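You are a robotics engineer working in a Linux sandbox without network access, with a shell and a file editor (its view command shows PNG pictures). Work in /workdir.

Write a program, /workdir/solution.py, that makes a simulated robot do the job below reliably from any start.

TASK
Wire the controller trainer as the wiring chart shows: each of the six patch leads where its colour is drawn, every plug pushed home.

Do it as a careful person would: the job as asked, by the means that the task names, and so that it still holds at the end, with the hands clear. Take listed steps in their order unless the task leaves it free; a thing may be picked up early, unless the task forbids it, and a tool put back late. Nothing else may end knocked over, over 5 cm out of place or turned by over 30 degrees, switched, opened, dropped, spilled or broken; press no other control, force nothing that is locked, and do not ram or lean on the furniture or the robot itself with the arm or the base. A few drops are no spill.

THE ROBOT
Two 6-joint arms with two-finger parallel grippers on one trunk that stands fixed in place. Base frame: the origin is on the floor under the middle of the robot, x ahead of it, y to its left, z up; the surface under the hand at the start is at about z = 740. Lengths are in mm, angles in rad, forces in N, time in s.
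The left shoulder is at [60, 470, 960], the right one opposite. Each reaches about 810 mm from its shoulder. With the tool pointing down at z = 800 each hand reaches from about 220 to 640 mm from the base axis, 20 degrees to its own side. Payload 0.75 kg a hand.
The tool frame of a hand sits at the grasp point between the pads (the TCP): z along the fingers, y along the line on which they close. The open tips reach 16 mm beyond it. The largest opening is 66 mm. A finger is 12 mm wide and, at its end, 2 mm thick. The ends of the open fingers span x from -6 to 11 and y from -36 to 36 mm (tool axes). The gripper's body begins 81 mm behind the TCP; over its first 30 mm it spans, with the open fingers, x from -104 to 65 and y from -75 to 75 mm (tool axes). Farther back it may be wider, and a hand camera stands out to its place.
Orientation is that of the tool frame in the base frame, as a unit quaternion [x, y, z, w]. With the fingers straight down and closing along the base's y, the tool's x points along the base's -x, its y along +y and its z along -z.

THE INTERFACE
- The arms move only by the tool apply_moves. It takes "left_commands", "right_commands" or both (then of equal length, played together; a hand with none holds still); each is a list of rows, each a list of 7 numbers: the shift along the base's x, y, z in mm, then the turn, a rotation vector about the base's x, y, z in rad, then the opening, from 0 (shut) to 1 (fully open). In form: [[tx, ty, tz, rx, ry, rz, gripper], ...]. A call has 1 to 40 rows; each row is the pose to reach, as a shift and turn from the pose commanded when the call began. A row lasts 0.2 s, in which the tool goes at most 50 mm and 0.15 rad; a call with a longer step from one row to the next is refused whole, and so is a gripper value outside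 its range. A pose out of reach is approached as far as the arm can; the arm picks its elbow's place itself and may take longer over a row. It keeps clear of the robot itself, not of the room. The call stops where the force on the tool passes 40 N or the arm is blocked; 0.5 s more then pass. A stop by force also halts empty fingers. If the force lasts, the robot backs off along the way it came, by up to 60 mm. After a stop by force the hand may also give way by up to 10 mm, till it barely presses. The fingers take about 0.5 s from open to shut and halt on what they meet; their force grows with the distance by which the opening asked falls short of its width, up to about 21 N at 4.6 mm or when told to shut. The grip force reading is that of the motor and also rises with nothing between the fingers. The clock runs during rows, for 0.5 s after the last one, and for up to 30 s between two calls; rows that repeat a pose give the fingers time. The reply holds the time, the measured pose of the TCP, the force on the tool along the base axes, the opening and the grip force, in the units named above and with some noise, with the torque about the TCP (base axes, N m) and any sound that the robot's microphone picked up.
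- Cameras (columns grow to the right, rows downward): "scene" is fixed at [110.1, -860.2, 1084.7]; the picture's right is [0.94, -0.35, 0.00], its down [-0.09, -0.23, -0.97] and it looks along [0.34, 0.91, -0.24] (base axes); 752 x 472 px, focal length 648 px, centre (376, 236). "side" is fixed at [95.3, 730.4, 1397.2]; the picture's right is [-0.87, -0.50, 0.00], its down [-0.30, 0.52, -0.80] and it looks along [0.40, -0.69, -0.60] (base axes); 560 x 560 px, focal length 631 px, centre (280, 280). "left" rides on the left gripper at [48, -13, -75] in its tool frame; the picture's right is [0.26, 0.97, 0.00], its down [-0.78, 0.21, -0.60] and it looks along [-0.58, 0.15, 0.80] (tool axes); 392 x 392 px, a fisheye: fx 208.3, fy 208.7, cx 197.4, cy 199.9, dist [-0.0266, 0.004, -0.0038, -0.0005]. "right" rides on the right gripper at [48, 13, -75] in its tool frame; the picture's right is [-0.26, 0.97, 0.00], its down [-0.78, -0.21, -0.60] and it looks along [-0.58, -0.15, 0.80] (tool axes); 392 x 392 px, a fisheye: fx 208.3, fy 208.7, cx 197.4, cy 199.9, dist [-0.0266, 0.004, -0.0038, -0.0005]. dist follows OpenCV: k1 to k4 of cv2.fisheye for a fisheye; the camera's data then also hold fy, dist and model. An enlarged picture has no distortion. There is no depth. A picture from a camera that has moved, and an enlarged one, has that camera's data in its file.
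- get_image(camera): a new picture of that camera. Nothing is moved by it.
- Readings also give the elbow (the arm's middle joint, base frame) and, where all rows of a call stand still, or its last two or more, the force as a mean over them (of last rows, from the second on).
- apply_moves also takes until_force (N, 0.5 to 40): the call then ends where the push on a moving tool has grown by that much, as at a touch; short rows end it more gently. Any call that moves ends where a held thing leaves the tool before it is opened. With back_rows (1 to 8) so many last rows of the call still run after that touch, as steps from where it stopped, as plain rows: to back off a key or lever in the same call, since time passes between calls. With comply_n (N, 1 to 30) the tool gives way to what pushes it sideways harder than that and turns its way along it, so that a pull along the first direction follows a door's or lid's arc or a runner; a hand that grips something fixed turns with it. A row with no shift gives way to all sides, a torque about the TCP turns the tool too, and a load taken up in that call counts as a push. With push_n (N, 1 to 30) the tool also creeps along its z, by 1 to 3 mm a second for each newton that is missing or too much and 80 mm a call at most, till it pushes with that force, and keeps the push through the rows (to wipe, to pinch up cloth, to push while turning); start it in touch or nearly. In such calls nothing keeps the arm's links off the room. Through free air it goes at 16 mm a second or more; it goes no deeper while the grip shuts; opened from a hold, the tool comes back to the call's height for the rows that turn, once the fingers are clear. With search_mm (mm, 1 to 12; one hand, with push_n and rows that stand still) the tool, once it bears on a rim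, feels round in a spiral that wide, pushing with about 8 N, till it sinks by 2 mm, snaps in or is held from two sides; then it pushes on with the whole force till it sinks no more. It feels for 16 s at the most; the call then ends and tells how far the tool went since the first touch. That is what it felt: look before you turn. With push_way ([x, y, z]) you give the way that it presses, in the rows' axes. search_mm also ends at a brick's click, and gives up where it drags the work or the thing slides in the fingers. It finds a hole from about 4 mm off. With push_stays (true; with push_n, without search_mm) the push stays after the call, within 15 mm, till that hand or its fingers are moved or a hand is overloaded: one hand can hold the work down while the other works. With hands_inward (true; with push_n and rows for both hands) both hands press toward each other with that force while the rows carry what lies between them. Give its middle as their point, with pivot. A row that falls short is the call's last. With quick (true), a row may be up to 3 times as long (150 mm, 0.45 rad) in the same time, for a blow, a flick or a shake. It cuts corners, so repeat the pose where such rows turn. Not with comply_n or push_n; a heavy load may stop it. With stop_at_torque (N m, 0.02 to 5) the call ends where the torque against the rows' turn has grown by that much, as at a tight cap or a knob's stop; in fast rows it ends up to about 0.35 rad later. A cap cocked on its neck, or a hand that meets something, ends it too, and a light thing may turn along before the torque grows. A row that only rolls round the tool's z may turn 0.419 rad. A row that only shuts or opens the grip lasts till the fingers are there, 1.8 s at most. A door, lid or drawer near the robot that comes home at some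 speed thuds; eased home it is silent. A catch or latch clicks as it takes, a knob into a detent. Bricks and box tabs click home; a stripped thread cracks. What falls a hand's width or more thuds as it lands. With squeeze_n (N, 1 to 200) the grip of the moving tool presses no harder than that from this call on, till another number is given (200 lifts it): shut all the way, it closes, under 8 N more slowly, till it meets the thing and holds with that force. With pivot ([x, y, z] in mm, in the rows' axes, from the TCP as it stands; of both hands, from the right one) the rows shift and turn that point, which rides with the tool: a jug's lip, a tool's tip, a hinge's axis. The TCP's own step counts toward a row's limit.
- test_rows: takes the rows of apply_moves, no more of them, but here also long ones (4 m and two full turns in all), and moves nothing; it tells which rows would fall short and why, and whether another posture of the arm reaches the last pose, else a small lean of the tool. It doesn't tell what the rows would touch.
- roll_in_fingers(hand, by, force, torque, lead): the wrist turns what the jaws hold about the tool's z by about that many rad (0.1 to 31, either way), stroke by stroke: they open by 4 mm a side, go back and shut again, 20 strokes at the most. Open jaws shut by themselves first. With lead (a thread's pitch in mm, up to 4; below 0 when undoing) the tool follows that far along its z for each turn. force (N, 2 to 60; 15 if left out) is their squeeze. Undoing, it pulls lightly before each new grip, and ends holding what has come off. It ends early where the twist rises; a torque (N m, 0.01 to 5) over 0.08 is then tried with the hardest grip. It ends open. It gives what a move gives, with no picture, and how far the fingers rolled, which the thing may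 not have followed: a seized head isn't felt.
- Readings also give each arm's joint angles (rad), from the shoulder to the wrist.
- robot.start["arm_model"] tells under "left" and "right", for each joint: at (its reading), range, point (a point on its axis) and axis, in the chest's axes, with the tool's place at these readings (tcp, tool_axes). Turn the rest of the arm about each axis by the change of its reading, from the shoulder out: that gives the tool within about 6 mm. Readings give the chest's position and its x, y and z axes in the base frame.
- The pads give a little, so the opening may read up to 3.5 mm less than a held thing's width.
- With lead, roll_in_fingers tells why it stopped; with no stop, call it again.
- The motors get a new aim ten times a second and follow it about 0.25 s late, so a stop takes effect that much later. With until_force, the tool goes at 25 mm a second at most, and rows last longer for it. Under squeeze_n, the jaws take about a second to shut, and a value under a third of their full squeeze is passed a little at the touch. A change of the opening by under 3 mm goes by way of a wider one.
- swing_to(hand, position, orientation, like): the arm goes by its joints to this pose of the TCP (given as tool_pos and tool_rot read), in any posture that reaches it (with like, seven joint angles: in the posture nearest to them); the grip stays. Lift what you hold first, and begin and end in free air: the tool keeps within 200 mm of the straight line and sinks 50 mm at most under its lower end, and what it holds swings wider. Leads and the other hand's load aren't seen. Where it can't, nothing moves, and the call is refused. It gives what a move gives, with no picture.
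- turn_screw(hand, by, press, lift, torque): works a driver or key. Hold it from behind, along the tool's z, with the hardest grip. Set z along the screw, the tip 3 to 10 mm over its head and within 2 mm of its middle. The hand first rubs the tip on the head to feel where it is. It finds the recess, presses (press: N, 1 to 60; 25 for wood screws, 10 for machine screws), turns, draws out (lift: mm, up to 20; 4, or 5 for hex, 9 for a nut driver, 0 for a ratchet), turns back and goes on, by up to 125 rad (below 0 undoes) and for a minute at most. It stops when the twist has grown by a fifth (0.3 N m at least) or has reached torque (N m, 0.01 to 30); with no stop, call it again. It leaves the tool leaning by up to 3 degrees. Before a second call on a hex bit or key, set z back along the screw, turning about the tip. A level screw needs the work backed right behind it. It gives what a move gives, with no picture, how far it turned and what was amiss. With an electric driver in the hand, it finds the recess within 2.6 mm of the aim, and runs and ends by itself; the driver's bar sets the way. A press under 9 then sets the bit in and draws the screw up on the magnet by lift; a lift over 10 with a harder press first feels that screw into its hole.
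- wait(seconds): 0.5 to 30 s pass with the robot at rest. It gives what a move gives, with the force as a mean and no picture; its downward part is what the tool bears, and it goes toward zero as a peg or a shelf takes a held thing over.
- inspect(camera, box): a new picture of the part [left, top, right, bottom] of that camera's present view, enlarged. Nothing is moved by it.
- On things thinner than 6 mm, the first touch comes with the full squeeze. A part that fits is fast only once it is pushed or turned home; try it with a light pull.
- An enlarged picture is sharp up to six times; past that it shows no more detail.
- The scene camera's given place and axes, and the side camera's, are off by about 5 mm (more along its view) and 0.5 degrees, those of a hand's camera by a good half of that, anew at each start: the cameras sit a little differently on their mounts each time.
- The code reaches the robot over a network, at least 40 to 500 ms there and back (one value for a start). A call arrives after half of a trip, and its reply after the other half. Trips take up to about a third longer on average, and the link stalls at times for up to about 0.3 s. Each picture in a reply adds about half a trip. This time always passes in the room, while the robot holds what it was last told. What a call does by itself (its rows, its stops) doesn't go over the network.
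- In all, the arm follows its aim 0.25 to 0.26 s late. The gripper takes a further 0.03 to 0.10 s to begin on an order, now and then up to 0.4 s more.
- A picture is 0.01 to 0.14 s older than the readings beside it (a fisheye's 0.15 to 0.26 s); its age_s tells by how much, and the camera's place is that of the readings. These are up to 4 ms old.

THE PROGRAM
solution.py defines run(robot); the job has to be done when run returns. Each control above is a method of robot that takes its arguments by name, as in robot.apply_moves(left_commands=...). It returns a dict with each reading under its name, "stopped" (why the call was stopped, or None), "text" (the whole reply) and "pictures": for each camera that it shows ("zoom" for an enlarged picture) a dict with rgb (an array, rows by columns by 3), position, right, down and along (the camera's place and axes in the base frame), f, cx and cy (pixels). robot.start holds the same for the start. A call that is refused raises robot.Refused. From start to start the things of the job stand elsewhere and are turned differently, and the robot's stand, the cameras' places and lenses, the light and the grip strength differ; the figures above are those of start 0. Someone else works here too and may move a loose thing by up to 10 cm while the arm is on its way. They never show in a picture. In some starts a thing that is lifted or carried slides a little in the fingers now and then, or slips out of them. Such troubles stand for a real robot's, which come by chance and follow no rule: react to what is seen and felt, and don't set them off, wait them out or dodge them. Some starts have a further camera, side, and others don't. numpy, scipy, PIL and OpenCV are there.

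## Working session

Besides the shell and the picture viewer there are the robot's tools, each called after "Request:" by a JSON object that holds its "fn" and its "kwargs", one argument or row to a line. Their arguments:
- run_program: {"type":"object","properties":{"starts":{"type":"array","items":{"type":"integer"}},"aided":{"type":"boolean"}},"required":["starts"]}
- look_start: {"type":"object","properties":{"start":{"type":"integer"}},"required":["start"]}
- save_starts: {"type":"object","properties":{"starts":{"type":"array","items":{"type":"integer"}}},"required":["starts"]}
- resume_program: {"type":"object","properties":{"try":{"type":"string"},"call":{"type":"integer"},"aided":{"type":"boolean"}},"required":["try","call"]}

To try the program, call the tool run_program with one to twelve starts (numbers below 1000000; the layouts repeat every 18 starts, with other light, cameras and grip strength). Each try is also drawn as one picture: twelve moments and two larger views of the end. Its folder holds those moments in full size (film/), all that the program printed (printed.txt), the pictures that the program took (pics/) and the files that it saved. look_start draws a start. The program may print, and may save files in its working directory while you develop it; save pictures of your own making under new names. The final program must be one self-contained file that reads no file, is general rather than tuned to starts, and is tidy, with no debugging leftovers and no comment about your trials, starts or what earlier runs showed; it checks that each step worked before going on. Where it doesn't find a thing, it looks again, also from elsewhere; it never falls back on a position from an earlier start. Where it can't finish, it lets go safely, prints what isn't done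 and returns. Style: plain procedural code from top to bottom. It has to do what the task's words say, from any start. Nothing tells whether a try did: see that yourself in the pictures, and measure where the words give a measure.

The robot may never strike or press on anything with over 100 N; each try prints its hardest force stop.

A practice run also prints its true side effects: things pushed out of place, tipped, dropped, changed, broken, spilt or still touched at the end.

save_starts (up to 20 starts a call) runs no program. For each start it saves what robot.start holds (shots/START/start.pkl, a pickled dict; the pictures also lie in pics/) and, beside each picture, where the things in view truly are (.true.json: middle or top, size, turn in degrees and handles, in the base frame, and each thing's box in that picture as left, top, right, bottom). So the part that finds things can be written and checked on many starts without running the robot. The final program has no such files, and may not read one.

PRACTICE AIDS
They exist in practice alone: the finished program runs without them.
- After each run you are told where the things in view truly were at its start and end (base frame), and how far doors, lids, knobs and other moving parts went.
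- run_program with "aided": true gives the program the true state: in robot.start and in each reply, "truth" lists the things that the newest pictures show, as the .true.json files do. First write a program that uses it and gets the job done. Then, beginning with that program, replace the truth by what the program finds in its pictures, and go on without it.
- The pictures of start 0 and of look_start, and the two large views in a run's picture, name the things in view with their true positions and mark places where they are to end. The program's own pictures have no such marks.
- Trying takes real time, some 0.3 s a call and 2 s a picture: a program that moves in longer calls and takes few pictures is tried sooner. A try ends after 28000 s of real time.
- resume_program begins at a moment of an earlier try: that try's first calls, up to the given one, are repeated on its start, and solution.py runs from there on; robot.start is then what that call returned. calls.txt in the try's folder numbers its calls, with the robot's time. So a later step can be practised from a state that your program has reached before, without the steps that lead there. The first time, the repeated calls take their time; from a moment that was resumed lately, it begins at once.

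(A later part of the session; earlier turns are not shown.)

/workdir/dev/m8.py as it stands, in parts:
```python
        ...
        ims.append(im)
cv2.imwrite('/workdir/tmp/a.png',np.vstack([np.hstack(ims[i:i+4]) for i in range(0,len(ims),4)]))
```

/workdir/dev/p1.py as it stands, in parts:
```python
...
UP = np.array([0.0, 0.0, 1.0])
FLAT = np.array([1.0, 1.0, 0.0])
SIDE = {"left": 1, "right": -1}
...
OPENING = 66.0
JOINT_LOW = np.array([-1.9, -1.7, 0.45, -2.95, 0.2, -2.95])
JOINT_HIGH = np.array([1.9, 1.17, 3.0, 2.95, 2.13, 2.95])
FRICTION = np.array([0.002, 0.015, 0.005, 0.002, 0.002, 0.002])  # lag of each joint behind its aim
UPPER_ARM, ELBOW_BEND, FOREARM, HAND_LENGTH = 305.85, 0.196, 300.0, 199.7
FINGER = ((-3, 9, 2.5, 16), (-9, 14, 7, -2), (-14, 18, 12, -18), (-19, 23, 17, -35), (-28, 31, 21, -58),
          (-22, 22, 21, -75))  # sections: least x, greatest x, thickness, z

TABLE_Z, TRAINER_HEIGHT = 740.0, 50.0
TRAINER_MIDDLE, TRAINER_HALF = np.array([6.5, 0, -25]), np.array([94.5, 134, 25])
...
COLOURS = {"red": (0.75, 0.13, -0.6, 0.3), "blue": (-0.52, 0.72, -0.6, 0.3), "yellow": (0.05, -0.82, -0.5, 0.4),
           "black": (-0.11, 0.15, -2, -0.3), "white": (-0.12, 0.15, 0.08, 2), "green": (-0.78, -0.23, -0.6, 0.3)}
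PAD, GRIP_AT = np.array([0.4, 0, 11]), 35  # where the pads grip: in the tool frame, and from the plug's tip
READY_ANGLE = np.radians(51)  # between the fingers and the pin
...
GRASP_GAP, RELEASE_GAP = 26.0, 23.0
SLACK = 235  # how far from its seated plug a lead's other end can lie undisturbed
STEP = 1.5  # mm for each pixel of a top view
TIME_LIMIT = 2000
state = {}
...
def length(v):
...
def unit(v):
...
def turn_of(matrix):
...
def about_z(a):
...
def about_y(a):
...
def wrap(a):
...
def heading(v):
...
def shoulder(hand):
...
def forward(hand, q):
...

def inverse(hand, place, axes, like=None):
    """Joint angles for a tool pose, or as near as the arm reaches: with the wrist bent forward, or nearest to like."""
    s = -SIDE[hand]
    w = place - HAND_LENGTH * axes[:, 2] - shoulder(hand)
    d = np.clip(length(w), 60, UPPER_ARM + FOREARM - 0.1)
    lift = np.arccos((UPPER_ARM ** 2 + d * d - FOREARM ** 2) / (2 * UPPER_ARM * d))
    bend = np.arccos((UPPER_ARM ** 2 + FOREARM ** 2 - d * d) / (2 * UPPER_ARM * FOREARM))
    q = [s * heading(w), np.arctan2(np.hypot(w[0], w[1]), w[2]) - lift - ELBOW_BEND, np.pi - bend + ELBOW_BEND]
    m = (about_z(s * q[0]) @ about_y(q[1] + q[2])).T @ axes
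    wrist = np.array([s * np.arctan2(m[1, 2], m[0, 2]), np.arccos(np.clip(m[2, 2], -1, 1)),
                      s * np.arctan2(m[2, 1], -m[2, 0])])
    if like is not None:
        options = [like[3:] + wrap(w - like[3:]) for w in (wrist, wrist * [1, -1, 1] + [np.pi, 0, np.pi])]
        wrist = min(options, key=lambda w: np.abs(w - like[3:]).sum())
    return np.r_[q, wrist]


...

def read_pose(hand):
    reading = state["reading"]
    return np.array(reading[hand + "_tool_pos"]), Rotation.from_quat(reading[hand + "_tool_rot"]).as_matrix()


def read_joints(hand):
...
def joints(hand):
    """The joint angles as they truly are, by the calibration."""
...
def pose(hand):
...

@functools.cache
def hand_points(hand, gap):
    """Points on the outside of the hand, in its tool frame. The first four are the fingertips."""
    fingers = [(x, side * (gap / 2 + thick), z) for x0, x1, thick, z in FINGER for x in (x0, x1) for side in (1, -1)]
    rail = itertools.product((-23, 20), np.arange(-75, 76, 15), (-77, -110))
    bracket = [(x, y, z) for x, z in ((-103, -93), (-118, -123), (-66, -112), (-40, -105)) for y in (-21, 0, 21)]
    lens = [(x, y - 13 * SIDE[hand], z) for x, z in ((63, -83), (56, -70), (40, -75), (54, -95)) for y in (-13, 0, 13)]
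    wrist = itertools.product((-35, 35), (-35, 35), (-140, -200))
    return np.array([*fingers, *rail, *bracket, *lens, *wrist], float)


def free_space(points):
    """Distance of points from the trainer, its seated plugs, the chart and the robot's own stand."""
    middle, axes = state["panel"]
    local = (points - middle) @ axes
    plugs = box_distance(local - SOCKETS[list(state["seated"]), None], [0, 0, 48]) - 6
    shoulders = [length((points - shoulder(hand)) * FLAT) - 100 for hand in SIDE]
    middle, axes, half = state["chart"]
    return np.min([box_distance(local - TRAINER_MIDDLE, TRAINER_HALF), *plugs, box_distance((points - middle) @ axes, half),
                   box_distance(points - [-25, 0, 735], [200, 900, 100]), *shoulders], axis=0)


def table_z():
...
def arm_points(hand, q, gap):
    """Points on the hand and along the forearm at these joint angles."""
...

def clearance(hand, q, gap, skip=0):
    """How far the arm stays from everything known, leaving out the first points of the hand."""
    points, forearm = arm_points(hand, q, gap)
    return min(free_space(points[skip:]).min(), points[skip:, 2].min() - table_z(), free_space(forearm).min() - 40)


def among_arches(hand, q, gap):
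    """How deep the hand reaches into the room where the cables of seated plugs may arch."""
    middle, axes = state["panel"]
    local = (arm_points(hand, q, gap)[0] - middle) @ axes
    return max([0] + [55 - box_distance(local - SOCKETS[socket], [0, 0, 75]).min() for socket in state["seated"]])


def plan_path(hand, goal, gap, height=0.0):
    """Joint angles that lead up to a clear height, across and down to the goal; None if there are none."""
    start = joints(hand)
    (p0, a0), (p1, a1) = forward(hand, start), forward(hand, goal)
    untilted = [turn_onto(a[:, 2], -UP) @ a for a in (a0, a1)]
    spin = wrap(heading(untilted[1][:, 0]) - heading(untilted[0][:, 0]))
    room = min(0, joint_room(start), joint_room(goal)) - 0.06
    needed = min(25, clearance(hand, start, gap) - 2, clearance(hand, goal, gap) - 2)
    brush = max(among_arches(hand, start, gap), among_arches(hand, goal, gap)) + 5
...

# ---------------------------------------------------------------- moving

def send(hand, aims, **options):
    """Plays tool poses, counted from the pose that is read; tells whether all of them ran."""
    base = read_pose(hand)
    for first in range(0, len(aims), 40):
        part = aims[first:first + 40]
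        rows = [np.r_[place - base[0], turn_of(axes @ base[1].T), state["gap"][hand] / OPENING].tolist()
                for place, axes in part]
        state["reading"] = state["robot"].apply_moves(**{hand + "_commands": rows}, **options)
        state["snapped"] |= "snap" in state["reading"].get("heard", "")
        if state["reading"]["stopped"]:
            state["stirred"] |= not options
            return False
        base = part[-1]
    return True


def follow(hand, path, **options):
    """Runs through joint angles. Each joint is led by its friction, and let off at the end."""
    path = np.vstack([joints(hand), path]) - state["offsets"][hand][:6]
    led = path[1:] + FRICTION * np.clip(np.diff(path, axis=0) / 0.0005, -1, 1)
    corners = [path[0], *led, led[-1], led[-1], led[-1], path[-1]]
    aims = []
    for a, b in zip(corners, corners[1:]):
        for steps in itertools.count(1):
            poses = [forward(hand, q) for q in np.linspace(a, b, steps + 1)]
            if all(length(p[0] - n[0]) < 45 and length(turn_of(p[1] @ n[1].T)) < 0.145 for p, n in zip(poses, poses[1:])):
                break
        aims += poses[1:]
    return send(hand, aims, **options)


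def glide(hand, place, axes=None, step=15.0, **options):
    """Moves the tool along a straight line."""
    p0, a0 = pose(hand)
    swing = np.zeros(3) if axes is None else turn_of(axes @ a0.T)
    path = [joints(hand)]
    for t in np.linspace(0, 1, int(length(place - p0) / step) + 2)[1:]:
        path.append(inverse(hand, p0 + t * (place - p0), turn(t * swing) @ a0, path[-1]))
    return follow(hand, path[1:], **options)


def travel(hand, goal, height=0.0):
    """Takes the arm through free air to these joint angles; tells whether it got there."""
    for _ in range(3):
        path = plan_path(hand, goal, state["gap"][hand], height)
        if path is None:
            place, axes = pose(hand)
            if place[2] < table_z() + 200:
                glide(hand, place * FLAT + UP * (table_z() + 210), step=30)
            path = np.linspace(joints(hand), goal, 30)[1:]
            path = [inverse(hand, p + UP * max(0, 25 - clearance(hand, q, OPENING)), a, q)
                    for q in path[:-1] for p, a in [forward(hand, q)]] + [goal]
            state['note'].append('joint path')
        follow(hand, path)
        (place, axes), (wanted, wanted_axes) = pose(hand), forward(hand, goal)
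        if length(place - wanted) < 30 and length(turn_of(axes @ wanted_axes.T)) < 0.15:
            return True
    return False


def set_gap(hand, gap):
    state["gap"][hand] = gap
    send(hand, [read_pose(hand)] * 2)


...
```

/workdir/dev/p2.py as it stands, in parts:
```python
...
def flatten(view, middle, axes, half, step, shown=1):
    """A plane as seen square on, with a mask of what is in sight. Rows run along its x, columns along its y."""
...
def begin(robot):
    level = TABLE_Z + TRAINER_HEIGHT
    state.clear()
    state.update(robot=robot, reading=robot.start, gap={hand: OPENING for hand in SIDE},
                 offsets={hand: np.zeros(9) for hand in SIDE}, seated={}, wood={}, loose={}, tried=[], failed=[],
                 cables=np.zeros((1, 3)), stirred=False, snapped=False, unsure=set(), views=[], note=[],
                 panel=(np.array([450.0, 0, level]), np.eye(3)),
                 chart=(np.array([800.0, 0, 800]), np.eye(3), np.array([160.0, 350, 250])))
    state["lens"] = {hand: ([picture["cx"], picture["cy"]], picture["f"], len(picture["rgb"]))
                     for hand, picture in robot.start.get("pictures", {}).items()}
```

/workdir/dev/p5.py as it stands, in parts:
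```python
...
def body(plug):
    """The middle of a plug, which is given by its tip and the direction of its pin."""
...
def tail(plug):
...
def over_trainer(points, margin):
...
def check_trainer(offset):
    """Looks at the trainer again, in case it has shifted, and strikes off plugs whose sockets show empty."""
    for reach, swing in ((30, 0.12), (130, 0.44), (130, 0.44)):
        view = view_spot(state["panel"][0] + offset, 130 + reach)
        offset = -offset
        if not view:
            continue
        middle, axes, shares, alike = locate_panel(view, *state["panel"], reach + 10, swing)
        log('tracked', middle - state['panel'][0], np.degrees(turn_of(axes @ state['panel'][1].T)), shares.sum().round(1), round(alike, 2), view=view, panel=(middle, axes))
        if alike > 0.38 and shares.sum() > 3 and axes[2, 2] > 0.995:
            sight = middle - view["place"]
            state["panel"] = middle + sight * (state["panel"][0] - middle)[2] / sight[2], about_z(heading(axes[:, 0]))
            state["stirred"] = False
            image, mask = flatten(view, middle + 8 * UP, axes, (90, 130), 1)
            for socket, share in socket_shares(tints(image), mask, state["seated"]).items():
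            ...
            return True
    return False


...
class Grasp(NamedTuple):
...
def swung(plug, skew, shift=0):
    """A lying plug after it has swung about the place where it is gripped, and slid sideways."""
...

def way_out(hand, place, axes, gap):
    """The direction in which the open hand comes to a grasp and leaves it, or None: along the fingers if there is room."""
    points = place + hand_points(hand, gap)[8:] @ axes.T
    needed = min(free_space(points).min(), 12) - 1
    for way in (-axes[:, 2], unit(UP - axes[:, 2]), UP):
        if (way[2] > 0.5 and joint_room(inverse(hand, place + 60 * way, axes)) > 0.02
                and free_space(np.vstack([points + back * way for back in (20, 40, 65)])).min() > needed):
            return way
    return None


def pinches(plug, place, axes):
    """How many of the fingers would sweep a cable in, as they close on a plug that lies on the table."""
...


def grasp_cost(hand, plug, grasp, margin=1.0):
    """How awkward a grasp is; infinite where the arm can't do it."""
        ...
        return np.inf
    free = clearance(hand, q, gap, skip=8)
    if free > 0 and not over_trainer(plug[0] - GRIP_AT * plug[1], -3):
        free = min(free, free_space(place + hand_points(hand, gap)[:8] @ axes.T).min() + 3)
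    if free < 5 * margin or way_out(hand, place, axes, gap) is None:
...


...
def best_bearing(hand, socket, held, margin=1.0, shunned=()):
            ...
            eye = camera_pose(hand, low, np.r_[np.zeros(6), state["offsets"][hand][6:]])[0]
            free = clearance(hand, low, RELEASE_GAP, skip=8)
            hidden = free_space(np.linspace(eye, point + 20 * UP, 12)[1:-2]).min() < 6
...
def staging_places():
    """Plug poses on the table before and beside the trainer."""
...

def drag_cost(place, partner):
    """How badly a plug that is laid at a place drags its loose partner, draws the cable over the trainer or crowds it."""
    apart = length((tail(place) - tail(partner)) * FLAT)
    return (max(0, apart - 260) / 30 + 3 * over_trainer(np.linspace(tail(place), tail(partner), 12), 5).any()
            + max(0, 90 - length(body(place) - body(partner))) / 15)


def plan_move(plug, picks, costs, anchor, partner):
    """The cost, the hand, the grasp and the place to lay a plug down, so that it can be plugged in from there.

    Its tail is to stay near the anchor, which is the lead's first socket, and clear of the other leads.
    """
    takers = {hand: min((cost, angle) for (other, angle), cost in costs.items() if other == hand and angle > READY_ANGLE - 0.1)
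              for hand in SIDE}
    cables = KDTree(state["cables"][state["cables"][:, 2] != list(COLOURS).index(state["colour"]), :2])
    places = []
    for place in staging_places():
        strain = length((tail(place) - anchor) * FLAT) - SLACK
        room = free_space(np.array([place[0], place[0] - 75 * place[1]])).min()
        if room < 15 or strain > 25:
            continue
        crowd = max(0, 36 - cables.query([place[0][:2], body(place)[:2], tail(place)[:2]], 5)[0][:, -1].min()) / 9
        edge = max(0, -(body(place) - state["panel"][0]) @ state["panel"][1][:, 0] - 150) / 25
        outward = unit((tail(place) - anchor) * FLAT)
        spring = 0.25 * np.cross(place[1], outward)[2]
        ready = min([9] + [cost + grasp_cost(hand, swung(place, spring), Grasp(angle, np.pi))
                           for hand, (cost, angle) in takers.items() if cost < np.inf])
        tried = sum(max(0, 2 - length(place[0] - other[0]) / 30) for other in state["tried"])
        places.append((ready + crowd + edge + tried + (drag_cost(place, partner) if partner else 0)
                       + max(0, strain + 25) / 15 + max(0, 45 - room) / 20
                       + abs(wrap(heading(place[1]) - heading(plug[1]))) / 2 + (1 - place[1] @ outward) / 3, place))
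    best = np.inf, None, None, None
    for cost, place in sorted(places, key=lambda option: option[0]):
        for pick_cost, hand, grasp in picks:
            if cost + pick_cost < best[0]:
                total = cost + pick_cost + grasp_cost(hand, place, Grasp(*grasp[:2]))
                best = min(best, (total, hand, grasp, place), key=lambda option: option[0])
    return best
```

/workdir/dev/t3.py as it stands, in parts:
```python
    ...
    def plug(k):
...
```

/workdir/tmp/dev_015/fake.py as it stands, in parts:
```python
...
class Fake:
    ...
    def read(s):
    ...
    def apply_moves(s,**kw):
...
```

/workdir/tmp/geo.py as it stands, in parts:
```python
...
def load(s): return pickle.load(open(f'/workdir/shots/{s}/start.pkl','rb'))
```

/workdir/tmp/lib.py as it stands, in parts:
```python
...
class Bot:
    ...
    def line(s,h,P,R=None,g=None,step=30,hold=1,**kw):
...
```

```bash
cd /workdir/dev; python - <<'E'
import re
s=open('p1.py').read()
def rep(a,b):
    global s
    assert s.count(a)==1,(s.count(a),a); s=s.replace(a,b)
def between(a,b,new):
    global s
    i=s.index(a); j=s.index(b,i); s=s[:i]+new+s[j:]
rep('''UPPER_ARM, ELBOW_BEND''','''STIFFNESS = np.array([250, 215, 480, 63, 250, 10])  # N m for each rad that a joint is held off its aim
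UPPER_ARM, ELBOW_BEND''')
between('def inverse(','def read_pose','''def arm_angles(hand, point, lever):
    """The angles of waist, shoulder and elbow that bring the end of a lever on the forearm to a point, or near it."""
    d, link = point - shoulder(hand), np.hypot(lever[0], lever[2])
    out = np.sqrt(max(d[0] ** 2 + d[1] ** 2 - lever[1] ** 2, 1))
    span = np.clip(np.hypot(out, d[2]), abs(UPPER_ARM - link) + 50, UPPER_ARM + link - 0.1)
    lift = np.arccos((UPPER_ARM ** 2 + span ** 2 - link ** 2) / (2 * UPPER_ARM * span))
    bend = np.arccos((UPPER_ARM ** 2 + link ** 2 - span ** 2) / (2 * UPPER_ARM * link))
    return np.array([SIDE[hand] * (np.arctan2(lever[1], out) - heading(d)), np.arctan2(out, d[2]) - lift - ELBOW_BEND,
                     np.pi - bend + ELBOW_BEND - np.arctan2(lever[0], lever[2])])


def inverse(hand, place, axes, like=None):
    """Joint angles for a tool pose, or as near as the arm reaches: with the wrist bent forward, or nearest to like."""
    s = -SIDE[hand]
    q = arm_angles(hand, place - HAND_LENGTH * axes[:, 2], FOREARM * UP)
    m = (about_z(s * q[0]) @ about_y(q[1] + q[2])).T @ axes
    wrist = np.array([s * np.arctan2(m[1, 2], m[0, 2]), np.arccos(np.clip(m[2, 2], -1, 1)),
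                      s * np.arctan2(m[2, 1], -m[2, 0])])
    if like is not None:
        options = [like[3:] + wrap(w - like[3:]) for w in (wrist, wrist * [1, -1, 1] + [np.pi, 0, np.pi])]
        wrist = min(options, key=lambda w: np.abs(w - like[3:]).sum())
    return np.r_[q, wrist]


def with_wrist(hand, place, wrist):
    """Joint angles that bring the tool to a place, or near it, with the wrist's three joints as given."""
    lever = FOREARM * UP + HAND_LENGTH * (about_z(-SIDE[hand] * wrist[0]) @ about_y(wrist[1]))[:, 2]
    return np.r_[np.clip(arm_angles(hand, place, lever), JOINT_LOW[:3], JOINT_HIGH[:3]), wrist]


def joint_room(q):
    """How far these joint angles stay inside the range in which the arm works well."""
    bent_back = q[4] * np.sin(min(np.pi - abs(q[3]), np.pi / 2))  # distance from where the forearm's roll ends
    return min(np.minimum(q - JOINT_LOW, JOINT_HIGH - q).min(), bent_back - 0.13)


''')
between('@functools.cache','def free_space','''@functools.cache
def hand_points(hand, gap):
    """Points on the outside of the hand, in its tool frame, from the fingertips back."""
    sections = np.vstack([np.linspace(a, b, 4, endpoint=False) for a, b in zip(FINGER, FINGER[1:])])
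    fingers = [(x, side * (gap / 2 + thick), z) for x0, x1, thick, z in sections for x in (x0, x1) for side in (1, -1)]
    rail = [(x, y, z) for x, z in ((-23, -77), (0, -77), (20, -77), (-23, -110), (20, -110)) for y in range(-75, 76, 15)]
    bracket = [(x, y, z) for x, z in ((-103, -93), (-118, -123), (-85, -102), (-66, -112), (-40, -105)) for y in (-21, 0, 21)]
    lens = [(x, y - 13 * SIDE[hand], z) for x, z in ((63, -83), (56, -70), (40, -75), (54, -95)) for y in (-13, 0, 13)]
    wrist = itertools.product((-35, 35), (-35, 35), (-140, -200))
    return np.array([*fingers, *rail, *bracket, *lens, *wrist], float)


''')
rep('''TABLE_Z, TRAINER_HEIGHT''','''TIPS = 20  # so many of the hand's points lie on the ends of the fingers

TABLE_Z, TRAINER_HEIGHT''')
s=s.replace('thickness, z\n\nTIPS','thickness, z\nTIPS')
between('def plan_path','# ---------------------------------------------------------------- moving','''def raised(hand, q, level):
    """A station of a route, straight above a posture: its place, and wrist angles that keep the tool's lean if they can."""
    place, axes = forward(hand, q)
    place = place + UP * max(0, level - place[2])
    wrist = inverse(hand, place, axes, q)[3:]
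    steady = np.abs(wrist - q[3:]).max() < 0.9 and joint_room(np.r_[q[:3], wrist]) > min(0, joint_room(q)) - 0.05
    return np.r_[place, wrist if steady else q[3:]]


def plan_path(hand, goal, height, via):
    """Joint angles that lead up to a clear height, across by way of some points, and down to the goal."""
    start, gap = joints(hand), state["gap"][hand]
    needed = min(25, clearance(hand, start, gap) - 2, clearance(hand, goal, gap) - 2)
    brush = max(among_arches(hand, start, gap), among_arches(hand, goal, gap)) + 5
    ends = [raised(hand, q, 0) for q in (start, goal)]
    best = np.inf, None
    for rise, bow in ((0, 0), (0, -60), (50, 0), (0, 60), (0, -120), (50, 60), (110, 0), (110, -80), (110, 80), (180, 0)):
        first, last = (raised(hand, q, max(height, min(ends[0][2], ends[1][2])) + rise) for q in (start, goal))
        points = np.array([first[:3], *(np.add(via, [bow / 3, 0, rise]) if len(via) else [(first + last)[:3] / 2 + [bow, 0, 0]]), last[:3]])
        done = np.cumsum(np.r_[0, length(np.diff(points, axis=0)) + 1])[:, None]
        stations = [ends[0], *np.c_[points, first[3:] + (last - first)[3:] * done / done[-1]], ends[1]]
        route = [point for a, b in zip(stations, stations[1:])
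                 for point in np.linspace(a, b, int(max(length((b - a)[:3]) / 30, length((b - a)[3:]) / 0.16) + 1.9))[1:]]
        path = [with_wrist(hand, point[:3], point[3:]) for point in route[:-1]] + [goal]
        fault = max(5 * max(0, needed - clearance(hand, q, gap)) + max(0, among_arches(hand, q, gap) - brush) for q in path)
        best = min(best, (fault + rise / 20, path), key=lambda option: option[0])
        if not fault:
            break
    if best[0] > 10: state['note'].append(f'joint path {best[0]:.0f}')#DBG
    return np.array(best[1])


''')
between('def send(','def follow','''def send(hand, aims, base=None, **options):
    """Plays tool poses, counted from the last aim or else from the pose that is read; tells whether all of them ran."""
    base = base or read_pose(hand)
    for first in range(0, len(aims), 40):
        part = aims[first:first + 40]
        rows = [np.r_[place - base[0], turn_of(axes @ base[1].T), state["gap"][hand] / OPENING].tolist()
                for place, axes in part]
        state["reading"] = state["robot"].apply_moves(**{hand + "_commands": rows}, **options)
        state["heard"] += state["reading"].get("heard", "")
        if state["reading"]["stopped"]:
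            state["stirred"] |= not options
            return False
        base = part[-1]
    return True


''')
between('def travel(','def set_gap','''def travel(hand, goal, height, via=()):
    """Takes the arm through free air to these joint angles; tells whether it got there."""
    for attempt in range(3):
        follow(hand, plan_path(hand, goal, height, () if attempt else via))
        (place, axes), (wanted, wanted_axes) = pose(hand), forward(hand, goal)
        if length(place - wanted) < 30 and length(turn_of(axes @ wanted_axes.T)) < 0.15:
            return True
    return False


''')
open('p1.py','w').write(s)
s=open('p2.py').read()
rep('snapped=False, unsure=set(), ','heard="", drift={hand: np.zeros(3) for hand in SIDE}, ')
open('p2.py','w').write(s)
E
cat > t8.py <<'E'
import pickle,time,numpy as np
from p5 import *
np.set_printoptions(precision=2,suppress=True,linewidth=220)
rng=np.random.default_rng(0)
for h in SIDE:
    for _ in range(200):
        q=rng.uniform(JOINT_LOW,JOINT_HIGH); q[1]=rng.uniform(-.3,1); q[2]=rng.uniform(.6,2.4); p,a=forward(h,q)
        if (p-shoulder(h))@about_z(-SIDE[h]*q[0])[:,0]<50: continue
        e=[np.abs(inverse(h,p,a)-q).max(),length(forward(h,with_wrist(h,p,q[3:]))[0]-p),np.abs(with_wrist(h,p,q[3:])-q).max()]
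        if max(e)>1e-3 and abs(q[3])<1.6: print(h,q,np.array(e))
import p1
for d,s,h,q0,q1,gap in pickle.load(open('/workdir/tmp/jp.pkl','rb')):
    state.update(pickle.load(open(f'{d}/state_{s}.pkl','rb'))); state['gap'][h]=round(gap) if gap>13 else 0; state['note']=[]
    p1.joints=lambda hand: q0
    t=time.time(); path=plan_path(h,q1,table_z()+160,()); P=np.array([forward(h,q)[0] for q in path])
    print(d[-2:],len(path),state['note'],round(time.time()-t,2),'top',P[:,2].max().round(),'maxstep',np.abs(np.diff(np.vstack([q0,path]),axis=0)).max().round(2),'minfree',round(min(clearance(h,q,state['gap'][h]) for q in path)),'finger up',max(forward(h,q)[1][2,2] for q in path).round(2))
E
python t8.py
```

```text
t0 20 [] 0.02 top 1020.0 maxstep 0.15 minfree 7 finger up -0.69
t1 16 [] 0.04 top 1028.0 maxstep 0.15 minfree 13 finger up -0.93
t1 17 ['joint path 231'] 0.14 top 950.0 maxstep 0.14 minfree -32 finger up -0.58
t1 23 [] 0.02 top 1023.0 maxstep 0.14 minfree 9 finger up -0.87
12 28 ['joint path 214'] 0.12 top 959.0 maxstep 0.11 minfree -18 finger up -0.64
14 26 ['joint path 138'] 0.12 top 958.0 maxstep 0.12 minfree -3 finger up -0.65
14 23 ['joint path 140'] 0.13 top 960.0 maxstep 0.13 minfree -14 finger up -0.82
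14 13 [] 0.01 top 943.0 maxstep 0.15 minfree 7 finger up -0.63
14 18 ['joint path 136'] 0.11 top 955.0 maxstep 0.12 minfree -2 finger up -0.72
14 17 [] 0.04 top 1025.0 maxstep 0.14 minfree 11 finger up -0.93
14 14 [] 0.01 top 955.0 maxstep 0.16 minfree 23 finger up -0.91
14 13 ['joint path 18'] 0.11 top 949.0 maxstep 0.1 minfree 21 finger up -0.94
14 10 [] 0.01 top 941.0 maxstep 0.13 minfree 5 finger up -0.99
14 15 ['joint path 263'] 0.12 top 947.0 maxstep 0.13 minfree -41 finger up -0.74
14 10 [] 0.01 top 937.0 maxstep 0.12 minfree -7 finger up -0.77
14 6 [] 0.01 top 924.0 maxstep 0.15 minfree 17 finger up -0.77
14 14 [] 0.04 top 1026.0 maxstep 0.08 minfree 5 finger up -0.91
14 22 [] 0.06 top 1011.0 maxstep 0.15 minfree 12 finger up -0.96
14 10 [] 0.01 top 901.0 maxstep 0.07 minfree 22 finger up -0.62
t3 20 ['joint path 34'] 0.1 top 965.0 maxstep 0.12 minfree 14 finger up -0.77
t3 13 [] 0.01 top 944.0 maxstep 0.15 minfree 30 finger up -0.62
t3 25 [] 0.02 top 1013.0 maxstep 0.14 minfree 90 finger up -0.44
t4 24 [] 0.01 top 1021.0 maxstep 0.14 minfree 14 finger up -0.86
t4 23 [] 0.01 top 1017.0 maxstep 0.11 minfree 16 finger up -0.92
t4 26 [] 0.02 top 1024.0 maxstep 0.13 minfree 10 finger up -0.83
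t4 21 [] 0.02 top 1019.0 maxstep 0.11 minfree 15 finger up -0.96
t4 19 ['joint path 275'] 0.15 top 954.0 maxstep 0.13 minfree -36 finger up -0.54
t4 31 [] 0.02 top 943.0 maxstep 0.14 minfree -30 finger up -0.74
t4 4 [] 0.01 top 955.0 maxstep 0.09 minfree 21 finger up -0.81
t4 16 [] 0.01 top 1035.0 maxstep 0.16 minfree 3 finger up -0.54
t5 28 [] 0.01 top 955.0 maxstep 0.12 minfree 40 finger up -0.56
t5 12 [] 0.01 top 949.0 maxstep 0.1 minfree 56 finger up -0.73
t5 10 [] 0.01 top 999.0 maxstep 0.12 minfree 13 finger up -0.73
t5 17 ['joint path 295'] 0.07 top 956.0 maxstep 0.12 minfree -44 finger up -0.6
t5 13 [] 0.01 top 945.0 maxstep 0.13 minfree 7 finger up -0.66
t5 18 [] 0.01 top 1021.0 maxstep 0.14 minfree 8 finger up -0.94
t5 23 ['joint path 35'] 0.14 top 956.0 maxstep 0.14 minfree 15 finger up -0.78
t7 16 [] 0.01 top 999.0 maxstep 0.12 minfree 73 finger up -0.59
t7 15 [] 0.01 top 1013.0 maxstep 0.14 minfree 23 finger up -0.85
t9 21 [] 0.02 top 1020.0 maxstep 0.11 minfree 14 finger up -0.94
t9 8 [] 0.01 top 1013.0 maxstep 0.1 minfree 66 finger up -0.87
t9 4 [] 0.0 top 952.0 maxstep 0.1 minfree 31 finger up -0.83
t9 20 [] 0.02 top 1016.0 maxstep 0.12 minfree 3 finger up -0.86
t9 20 [] 0.02 top 1026.0 maxstep 0.12 minfree 3 finger up -0.89
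```

```bash
cd /workdir/dev; cat > ed.py <<'E'
class F:
    def __init__(s,f): s.f=f; s.s=open(f).read()
    def rep(s,a,b,n=1):
        assert s.s.count(a)==n,(s.s.count(a),a); s.s=s.s.replace(a,b)
    def between(s,a,b,new):
        i=s.s.index(a); j=s.s.index(b,i+1) if b else len(s.s); s.s=s.s[:i]+new+s.s[j:]
    def save(s): open(s.f,'w').write(s.s)
E
python - <<'E'
from ed import F
f=F('p1.py')
f.between('def raised','# ---------------------------------------------------------------- moving','''def climb(hand, q, level):
    """Joint angles that lead straight up to a level. The tool keeps its lean as far as the wrist allows."""
    (place, axes), path = forward(hand, q), [q]
    for z in np.linspace(place[2], level, int((level - place[2]) / 20) + 2)[1:] if level > place[2] else []:
        wrist = inverse(hand, place * FLAT + z * UP, axes, path[-1])[3:]
        free = joint_room(np.r_[0, 0, 1, wrist]) > min(0, joint_room(q)) - 0.03
        path.append(with_wrist(hand, place * FLAT + z * UP, wrist if free else path[-1][3:]))
        axes = axes if free else forward(hand, path[-1])[1]
    return path


def plan_path(hand, goal, height, via):
    """Joint angles that lead up to a clear height, across by way of some points, and down to the goal."""
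    start, gap = joints(hand), state["gap"][hand]
    needed = min(25, clearance(hand, start, gap) - 2, clearance(hand, goal, gap) - 2)
    brush = max(among_arches(hand, start, gap), among_arches(hand, goal, gap)) + 5
    level = max(height, min(forward(hand, q)[0][2] for q in (start, goal)))
    best = np.inf, None
    for rise, bow in ((0, 0), (0, -60), (50, 0), (0, 60), (0, -120), (50, 60), (110, 0), (110, -80), (110, 80), (180, 0)):
        up, down = (climb(hand, q, level + rise) for q in (start, goal))
        first, last = forward(hand, up[-1])[0], forward(hand, down[-1])[0]
        points = np.array([first, *(np.add(via, rise * UP) if len(via) else [(first + last) / 2 + [bow, 0, 0]]), last])
        done = np.cumsum(np.r_[0, length(np.diff(points, axis=0)) + 1])[:, None]
        stations = np.c_[points, up[-1][3:] + (down[-1] - up[-1])[3:] * done / done[-1]]
        route = [point for a, b in zip(stations, stations[1:])
                 for point in np.linspace(a, b, int(max(length((b - a)[:3]) / 30, length((b - a)[3:]) / 0.16)) + 2)[1:]]
        path = up[1:] + [with_wrist(hand, point[:3], point[3:]) for point in route[:-1]] + down[::-1]
        fault = max(5 * max(0, needed - clearance(hand, q, gap)) + max(0, among_arches(hand, q, gap) - brush) for q in path)
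        best = min(best, (fault + rise / 20, path), key=lambda option: option[0])
        if not fault:
            break
    if best[0] > 10: state['note'].append(f'joint path {best[0]:.0f}')#DBG
    return np.array(best[1])


''')
f.save()
E
python t8.py | grep -v '\[\]'; python t8.py | awk '{print $(NF-5)}' | sort -n | tail -5
```

```text
t1 15 ['joint path 125'] 0.15 top 949.0 maxstep 0.35 minfree -11 finger up -0.8
12 33 ['joint path 102'] 0.17 top 959.0 maxstep 0.36 minfree 5 finger up -0.81
14 29 ['joint path 24'] 0.15 top 958.0 maxstep 0.44 minfree 20 finger up -0.83
14 23 ['joint path 140'] 0.16 top 960.0 maxstep 0.13 minfree -14 finger up -0.84
14 19 ['joint path 136'] 0.14 top 956.0 maxstep 0.15 minfree -2 finger up -0.74
14 14 ['joint path 18'] 0.13 top 949.0 maxstep 0.09 minfree 21 finger up -0.94
14 15 ['joint path 263'] 0.14 top 947.0 maxstep 0.14 minfree -41 finger up -0.76
t3 21 ['joint path 34'] 0.12 top 965.0 maxstep 0.12 minfree 14 finger up -0.78
t4 14 ['joint path 191'] 0.13 top 952.0 maxstep 0.49 minfree -19 finger up -0.78
t5 14 ['joint path 184'] 0.08 top 954.0 maxstep 0.52 minfree -22 finger up -0.82
t5 22 ['joint path 35'] 0.19 top 956.0 maxstep 0.15 minfree 15 finger up -0.79
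0.35
0.36
0.44
0.49
0.52
```

```bash
cd /workdir/dev; cat > t9.py <<'E'
import pickle,time,numpy as np,p1
from p5 import *
np.set_printoptions(precision=2,suppress=True,linewidth=220)
for d,s,h,q0,q1,gap in pickle.load(open('/workdir/tmp/jp.pkl','rb')):
    state.update(pickle.load(open(f'{d}/state_{s}.pkl','rb'))); state['gap'][h]=round(gap) if gap>13 else 0; state['note']=[]
    p1.joints=lambda hand: q0
    path=plan_path(h,q1,table_z()+160,())
    if state['note']:
        c=[clearance(h,q,state['gap'][h]) for q in path]; i=int(np.argmin(c)); pts,fa=arm_points(h,path[i],state['gap'][h]); k=free_space(pts).argmin()
        print(d[-2:],h,np.round(c).astype(int).tolist(),i,path[i],forward(h,path[i])[0].round(),hand_points(h,state['gap'][h])[k],pts[k].round(),free_space(fa).min().round()-40)
E
python t9.py
```

```text
t1 left [104, 87, 71, 55, 40, 27, 15, 4, -4, -11, -3, 6, 15, 24, 16] 9 [ 0.7  -0.18  2.51  0.89  0.32  1.91] [281. 218. 899.] [-118.   21. -123.] [191. 362. 926.] -11.0
12 right [81, 78, 75, 72, 69, 66, 63, 60, 58, 55, 52, 49, 46, 43, 40, 37, 34, 31, 29, 26, 23, 20, 17, 15, 12, 10, 7, 5, 12, 21, 29, 39, 42] 27 [ 0.5  -0.14  2.45 -0.78  0.33 -2.07] [ 387. -343.  901.] [-118.   21. -123.] [ 222. -382.  931.] 5.0
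14 right [167, 160, 153, 146, 139, 132, 125, 118, 111, 105, 98, 91, 85, 78, 72, 66, 59, 53, 47, 42, 36, 30, 25, 20, 27, 35, 42, 51, 51] 23 [ 0.51 -0.09  2.38 -0.57  0.32 -2.36] [ 395. -323.  901.] [-118.   21. -123.] [ 236. -379.  937.] 20.0
14 right [63, 59, 55, 51, 47, 43, 39, 35, 31, 26, 22, 17, 12, 7, 2, -3, -8, -14, -6, 2, 11, 21, 16] 17 [ 0.59 -0.2   2.5  -0.78  0.86 -1.35] [ 328. -420.  901.] [ -23.   75. -110.] [ 220. -426.  983.] -14.0
14 right [150, 146, 141, 128, 116, 102, 89, 75, 61, 47, 34, 21, 9, -2, 6, 15, 24, 34, 42] 13 [ 0.2  -0.13  2.51  1.17  0.67  0.8 ] [ 331. -298.  901.] [ -35.  -35. -200.] [ 253. -449. 1017.] -2.0
14 left [164, 148, 129, 111, 97, 84, 68, 52, 37, 21, 27, 33, 40, 47] 9 [ 0.63 -0.14  2.29  0.13  1.    2.74] [263. 295. 901.] [-118.   21. -123.] [ 187.  390. 1022.] 21.0
14 left [166, 159, 138, 116, 94, 71, 46, 20, -9, -41, -32, -21, -10, 2, 14] 9 [-0.07 -0.27  2.63  0.94  0.93  1.04] [275. 356. 901.] [ -23.   75. -110.] [184. 430. 969.] -41.0
t3 left [114, 108, 102, 96, 90, 84, 78, 71, 65, 58, 51, 44, 36, 29, 21, 14, 21, 28, 36, 31, 23] 15 [ 0.69 -0.1   2.43 -0.93  0.84 -1.3 ] [355. 380. 902.] [-103.  -21.  -93.] [224. 331. 912.] 14.0
t4 left [84, 67, 51, 36, 23, 11, 0, -8, -15, -19, -10, 0, 10, 21] 9 [ 0.52 -0.2   2.55 -0.94  0.24 -1.95] [367. 339. 899.] [-118.  -21. -123.] [205. 392. 921.] -19.0
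t5 right [122, 102, 83, 65, 47, 31, 15, 1, -11, -22, -14, -4, 6, 17] 9 [ 0.64 -0.23  2.53 -0.62  0.31 -2.31] [ 340. -308.  901.] [-118.   21. -123.] [ 190. -384.  936.] -22.0
t5 right [66, 63, 60, 57, 54, 51, 48, 45, 42, 39, 36, 33, 29, 26, 23, 21, 18, 15, 23, 31, 38, 24] 17 [ 0.79 -0.1   2.42 -0.99  0.67 -1.03] [ 356. -319.  901.] [-103.   21.  -93.] [ 223. -274.  910.] 15.0
```

```bash
cd /workdir/dev; python - <<'E'
from ed import F
f=F('p1.py')
f.rep('''in ((0, 0), (0, -60), (50, 0), (0, 60), (0, -120), (50, 60), (110, 0), (110, -80), (110, 80), (180, 0)):''','''in DETOURS:''')
f.rep('fault + rise / 20','fault + abs(rise) / 20')
f.rep('''STEP = 1.5''','''DETOURS = ((0, 0), (0, -60), (50, 0), (0, 60), (0, -120), (50, 60), (110, 0), (-40, 0), (110, -80), (110, 80), (-80, 0),
           (-80, 60), (180, 0))  # of a path: upward, and away from the robot
STEP = 1.5''')
f.save()
E
python t9.py; cat t4.py | head -40
```

```text
14 left [159, 161, 141, 123, 108, 99, 85, 68, 51, 35, 19, 5, 14] 11 [-0.07  0.09  2.7   1.29  0.74  0.52] [275. 356. 821.] [ -23.   75. -110.] [184. 430. 889.] 5.0
import re,glob,pickle,sys
from p1 import *
np.set_printoptions(precision=0,suppress=True,linewidth=220)
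for d in sorted(glob.glob(f'/workdir/runs/{sys.argv[1]}_start*')):
    log=pickle.load(open(d+'/calls.pkl','rb'))[1]; snaps=sorted(int(f.split('state_')[1][:-4]) for f in glob.glob(d+'/state_*.pkl')); last=0
    for l in open(d+'/log.txt'):
        m=re.match(r'\[(\d+) (\d+)s(?: #(\d+))?\] (\w+)(.*)',l)
        if not m: continue
        n=int(m.group(1)); w=m.group(4); rest=m.group(5)
        if m.group(3): k=m.group(3)
        v=list(map(float,re.findall(r'-?\d+\.?\d*',rest)))
        if not(w=='down' and length(np.array(v[:3]))>5 or w=='STOPPED' and('passed its' in rest or 'blocked' in rest)) or n-last<6: continue
        last=n; state.update(pickle.load(open(f'{d}/state_{min([x for x in snaps if x>=n],default=snaps[-1])}.pkl','rb')))
        name,kw,r=log[n-1]; h='left' if 'left_commands' in kw else 'right'; state['reading']=r
        p,a=pose(h); hp=hand_points(h,round(width(h))); P=p+hp@a.T; m_,ax=state['panel']; dist=box_distance((P-m_)@ax-TRAINER_MIDDLE,TRAINER_HALF); i=dist.argmin(); fs=free_space(P); j=fs.argmin()
        F=np.array(r[h+'_ft_force']); T=np.array(r[h+'_wrist_torque'])*1000
        print(d.split('start')[1],n,'#'+k,w[:4],h[0],'tcp',(p-m_)@ax,'z',(a[:,2]@ax)*10,'trainer',round(dist[i]),hp[i],'other',round(fs[j]),hp[j] if fs[j]<dist[i]-1 else '','table',round(P[:,2].min()-table_z()),'F',F@ax,'at',(np.cross(F,T)/(F@F))@a)
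```

```bash
cd /workdir/dev; python - <<'E'
from ed import F
f=F('p1.py')
f.between('def clearance','def among_arches','''def clearance(hand, q, gap, skip=0):
    """How far the arm stays from everything known. The hand's first points are skipped, twice as many for the table."""
    points, forearm = arm_points(hand, q, gap)
    return min(free_space(points[skip:]).min(), points[2 * skip:, 2].min() - table_z(), free_space(forearm).min() - 40)


''')
f.rep('''    """Moves the tool along a straight line."""''','''    """Moves the tool along a straight line; tells by how much it falls short."""''')
f.rep('''    return follow(hand, path[1:], **options)
''','''    follow(hand, path[1:], **options)
    return length(pose(hand)[0] - place)
''')
f.rep('''    return send(hand, aims, **options)
''','''    send(hand, aims, **options)
''')
f.rep('''def travel(''','''def press(hand, forces):
    """Pushes straight down with the pads, or pulls up, with one force after the other till a plug is heard to give.

    The joints are soft, so each is aimed beyond its place by as much as its share of the load asks.
    """
    start, last = read_joints(hand), read_pose(hand)
    place, axes = last
    torques = np.array([(place + axes @ PAD - p - a @ PAD)[2] for p, a in (forward(hand, start + step) for step in np.eye(6) / 1000)])
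    state["heard"] = ""
    for force in (*forces, 0):
        if not force or not ("snap" in state["heard"] or "pop" in state["heard"]):
            q = inverse(hand, place * FLAT + read_pose(hand)[0] * UP, axes, start)
            aim = q + force * torques / STIFFNESS + FRICTION * np.clip(5 * force * torques, -1, 1)
            steps = np.linspace(inverse(hand, *last, start), aim, 3)[[1, 2, 2]]
            last = forward(hand, aim) if send(hand, [forward(hand, step) for step in steps], last) else read_pose(hand)
            state['note'].append((force, (read_pose(hand)[0] - place).round(1).tolist()))#DBG


def travel(''')
f.save()

f=F('p5.py')
f.rep('''        if alike > 0.38 and shares.sum() > 3 and axes[2, 2] > 0.995:''','''        if alike > 0.38 and shares.sum() > (2 if length(middle - state["panel"][0]) < 15 else 3) and axes[2, 2] > 0.995:''')
f.between('def way_out','def pinches','''def way_out(hand, place, axes, gap):
    """The direction in which the open hand comes to a grasp and leaves it, or None: along the fingers if there is room."""
    points, q = place + hand_points(hand, gap)[TIPS:] @ axes.T, inverse(hand, place, axes)
    needed = min(free_space(points).min(), 12) - 1
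    for way in (-axes[:, 2], unit(UP - axes[:, 2]), UP):
        if (way[2] > 0.5 and all(joint_room(inverse(hand, place + back * way, axes, q)) > 0.02 for back in (30, 65))
                and free_space(np.vstack([points + back * way for back in (12, 25, 45, 65)])).min() > needed):
            return way
    return None


''')
f.rep('free = clearance(hand, q, gap, skip=8)','free = clearance(hand, q, gap, TIPS)')
f.rep('hand_points(hand, gap)[:8] @','hand_points(hand, gap)[:TIPS] @')
f.rep('clearance(hand, low, RELEASE_GAP, skip=8)','clearance(hand, low, RELEASE_GAP, TIPS)')
f.between('def drag_cost',None,'''def drag_cost(place, partner):
    """How badly a plug that is laid at a place drags its loose partner, draws the cable over the trainer or crowds it."""
    apart = length((tail(place) - tail(partner)) * FLAT)
    return (max(0, apart - 260) / 30 + 3 * over_trainer(np.linspace(tail(place), tail(partner), 12), 5).any()
            + max(0, 90 - length(body(place) - body(partner))) / 15)


def places_to_plug_from(costs, anchor, partner):
    """Staging places with the cost of plugging in from them. The tail is to stay near the lead's first socket, the anchor."""
    takers = {hand: min((cost, angle) for (other, angle), cost in costs.items() if other == hand and angle > READY_ANGLE - 0.1)
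              for hand in SIDE}
    places = []
    for place in staging_places():
        outward = (tail(place) - anchor) * FLAT
        strain = length(outward) - SLACK
        if strain < 25:
            sprung = swung(place, 0.25 * np.cross(place[1], unit(outward))[2])
            ready = min([9] + [cost + grasp_cost(hand, sprung, Grasp(angle, np.pi))
                               for hand, (cost, angle) in takers.items() if cost < np.inf])
            places.append((ready + (drag_cost(place, partner) if partner else 0) + max(0, strain + 25) / 15
                           + (1 - place[1] @ unit(outward)) / 3, place))
    return places


def places_to_hand_over(taker):
    """Staging places before the trainer with the cost of one hand's taking a plug from them, pin first to its side."""
    return [(min(grasp_cost(taker, place, Grasp(angle, flip), 2) for angle in np.radians([65, 90, 115]) for flip in (0, np.pi))
             + 1 - SIDE[taker] * place[1][1], place)
            for place in staging_places() if abs(body(place)[1]) < 190 and SIDE[taker] * place[1][1] > 0]


def plan_move(plug, picks, places):
    """The hand, the grasp and the place to lay a plug down, clear of the trainer, the other leads and the table's edge."""
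    cables = KDTree(state["cables"][state["cables"][:, 2] != list(COLOURS).index(state["colour"]), :2])
    options = []
    for cost, place in places:
        room = free_space(np.array([place[0], place[0] - 75 * place[1]])).min()
        inland = min(place[0][0], tail(place)[0]) - state["edge"]
        if room > 15 and inland > 0:
            crowd = max(0, 36 - cables.query([place[0][:2], body(place)[:2], tail(place)[:2]], 5)[0][:, -1].min()) / 9
            tried = sum(max(0, 2 - length(place[0] - other[0]) / 30) for other in state["tried"])
            options.append((cost + crowd + tried + max(0, 45 - inland) / 25 + max(0, 45 - room) / 20
                            + abs(wrap(heading(place[1]) - heading(plug[1]))) / 2, place))
    best = np.inf, None, None, None
    for cost, place in sorted(options, key=lambda option: option[0]):
        for pick_cost, hand, grasp in picks:
            if cost + pick_cost < best[0]:
                total = cost + pick_cost + grasp_cost(hand, place, Grasp(*grasp[:2]))
                best = min(best, (total, hand, grasp, place), key=lambda option: option[0])
    return best[1:]


def on_panel(point):
    """A point in the panel's frame."""
    middle, axes = state["panel"]
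    return (point - middle) @ axes


def lane_route(start, side, end):
    """Points by which a lead is drawn round the trainer's front toward one side, from a start to so far out."""
    middle, axes = state["panel"]
    corners = [y for y in (-190, 0, 190) if side * on_panel(start)[1] + 40 < y < end - 40]
    return [middle + axes @ [LANE, side * y, 105 - TRAINER_HEIGHT] for y in corners]


def dragged(partner, route):
    """Where a loose plug is likely to end up when the other end of its lead takes a route."""
    for point in route:
        pull = (point - tail(partner)) * FLAT
        if length(pull) > TRAIL:
            partner = point * FLAT - (TRAIL + 57) * unit(pull) + UP * (table_z() + 6.05), -unit(pull)
    return partner
''')
f.save()
f=F('p1.py')
f.rep('''DETOURS = ''','''TRAIL = 290  # how far a loose plug trails behind the carried end of its lead
LANE = -145  # where a lead is drawn past the trainer's front, in the panel's frame
DETOURS = ''')
f.save()
E
python - <<'E'
import pickle,glob,numpy as np,sys
sys.path.insert(0,'/workdir/dev')
from p5 import *
np.set_printoptions(precision=0,suppress=True,linewidth=220)
# table edge per layout, from the survey views of run 012
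import cv2
ims=[]
for d in sorted(glob.glob('/workdir/runs/01[2-5]_start*/views.pkl'))[:18]:
    views,st=pickle.load(open(d,'rb')); state.update(st); m,a=state['panel']
    acc=0;w=0
    for v in views:
        if v['axes'][2,2]<-.5:
            im,mask=flatten(v,np.array([330,0,table_z()]),np.eye(3),(200,520),2); acc=acc+im*mask[...,None]; w=w+mask[...,None]
    im=(acc/np.maximum(w,1))[::-1,::-1,::-1].clip(0,255).astype(np.uint8).copy()
    for x,c in ((m[0]-200,(0,0,255)),(175,(255,0,0))): cv2.line(im,(0,int(100-(x-330)/2)),(520,int(100-(x-330)/2)),c,1)
    cv2.putText(im,d.split('/')[-2]+str(m[:2].round())+str(round(np.degrees(heading(a[:,0])))),(3,14),0,.5,(0,255,255),1); ims.append(im)
while len(ims)%3: ims.append(ims[0]*0)
cv2.imwrite('/workdir/tmp/a.png',np.vstack([np.hstack(ims[i:i+3]) for i in range(0,len(ims),3)]))
E
```

```text
(no output)
```

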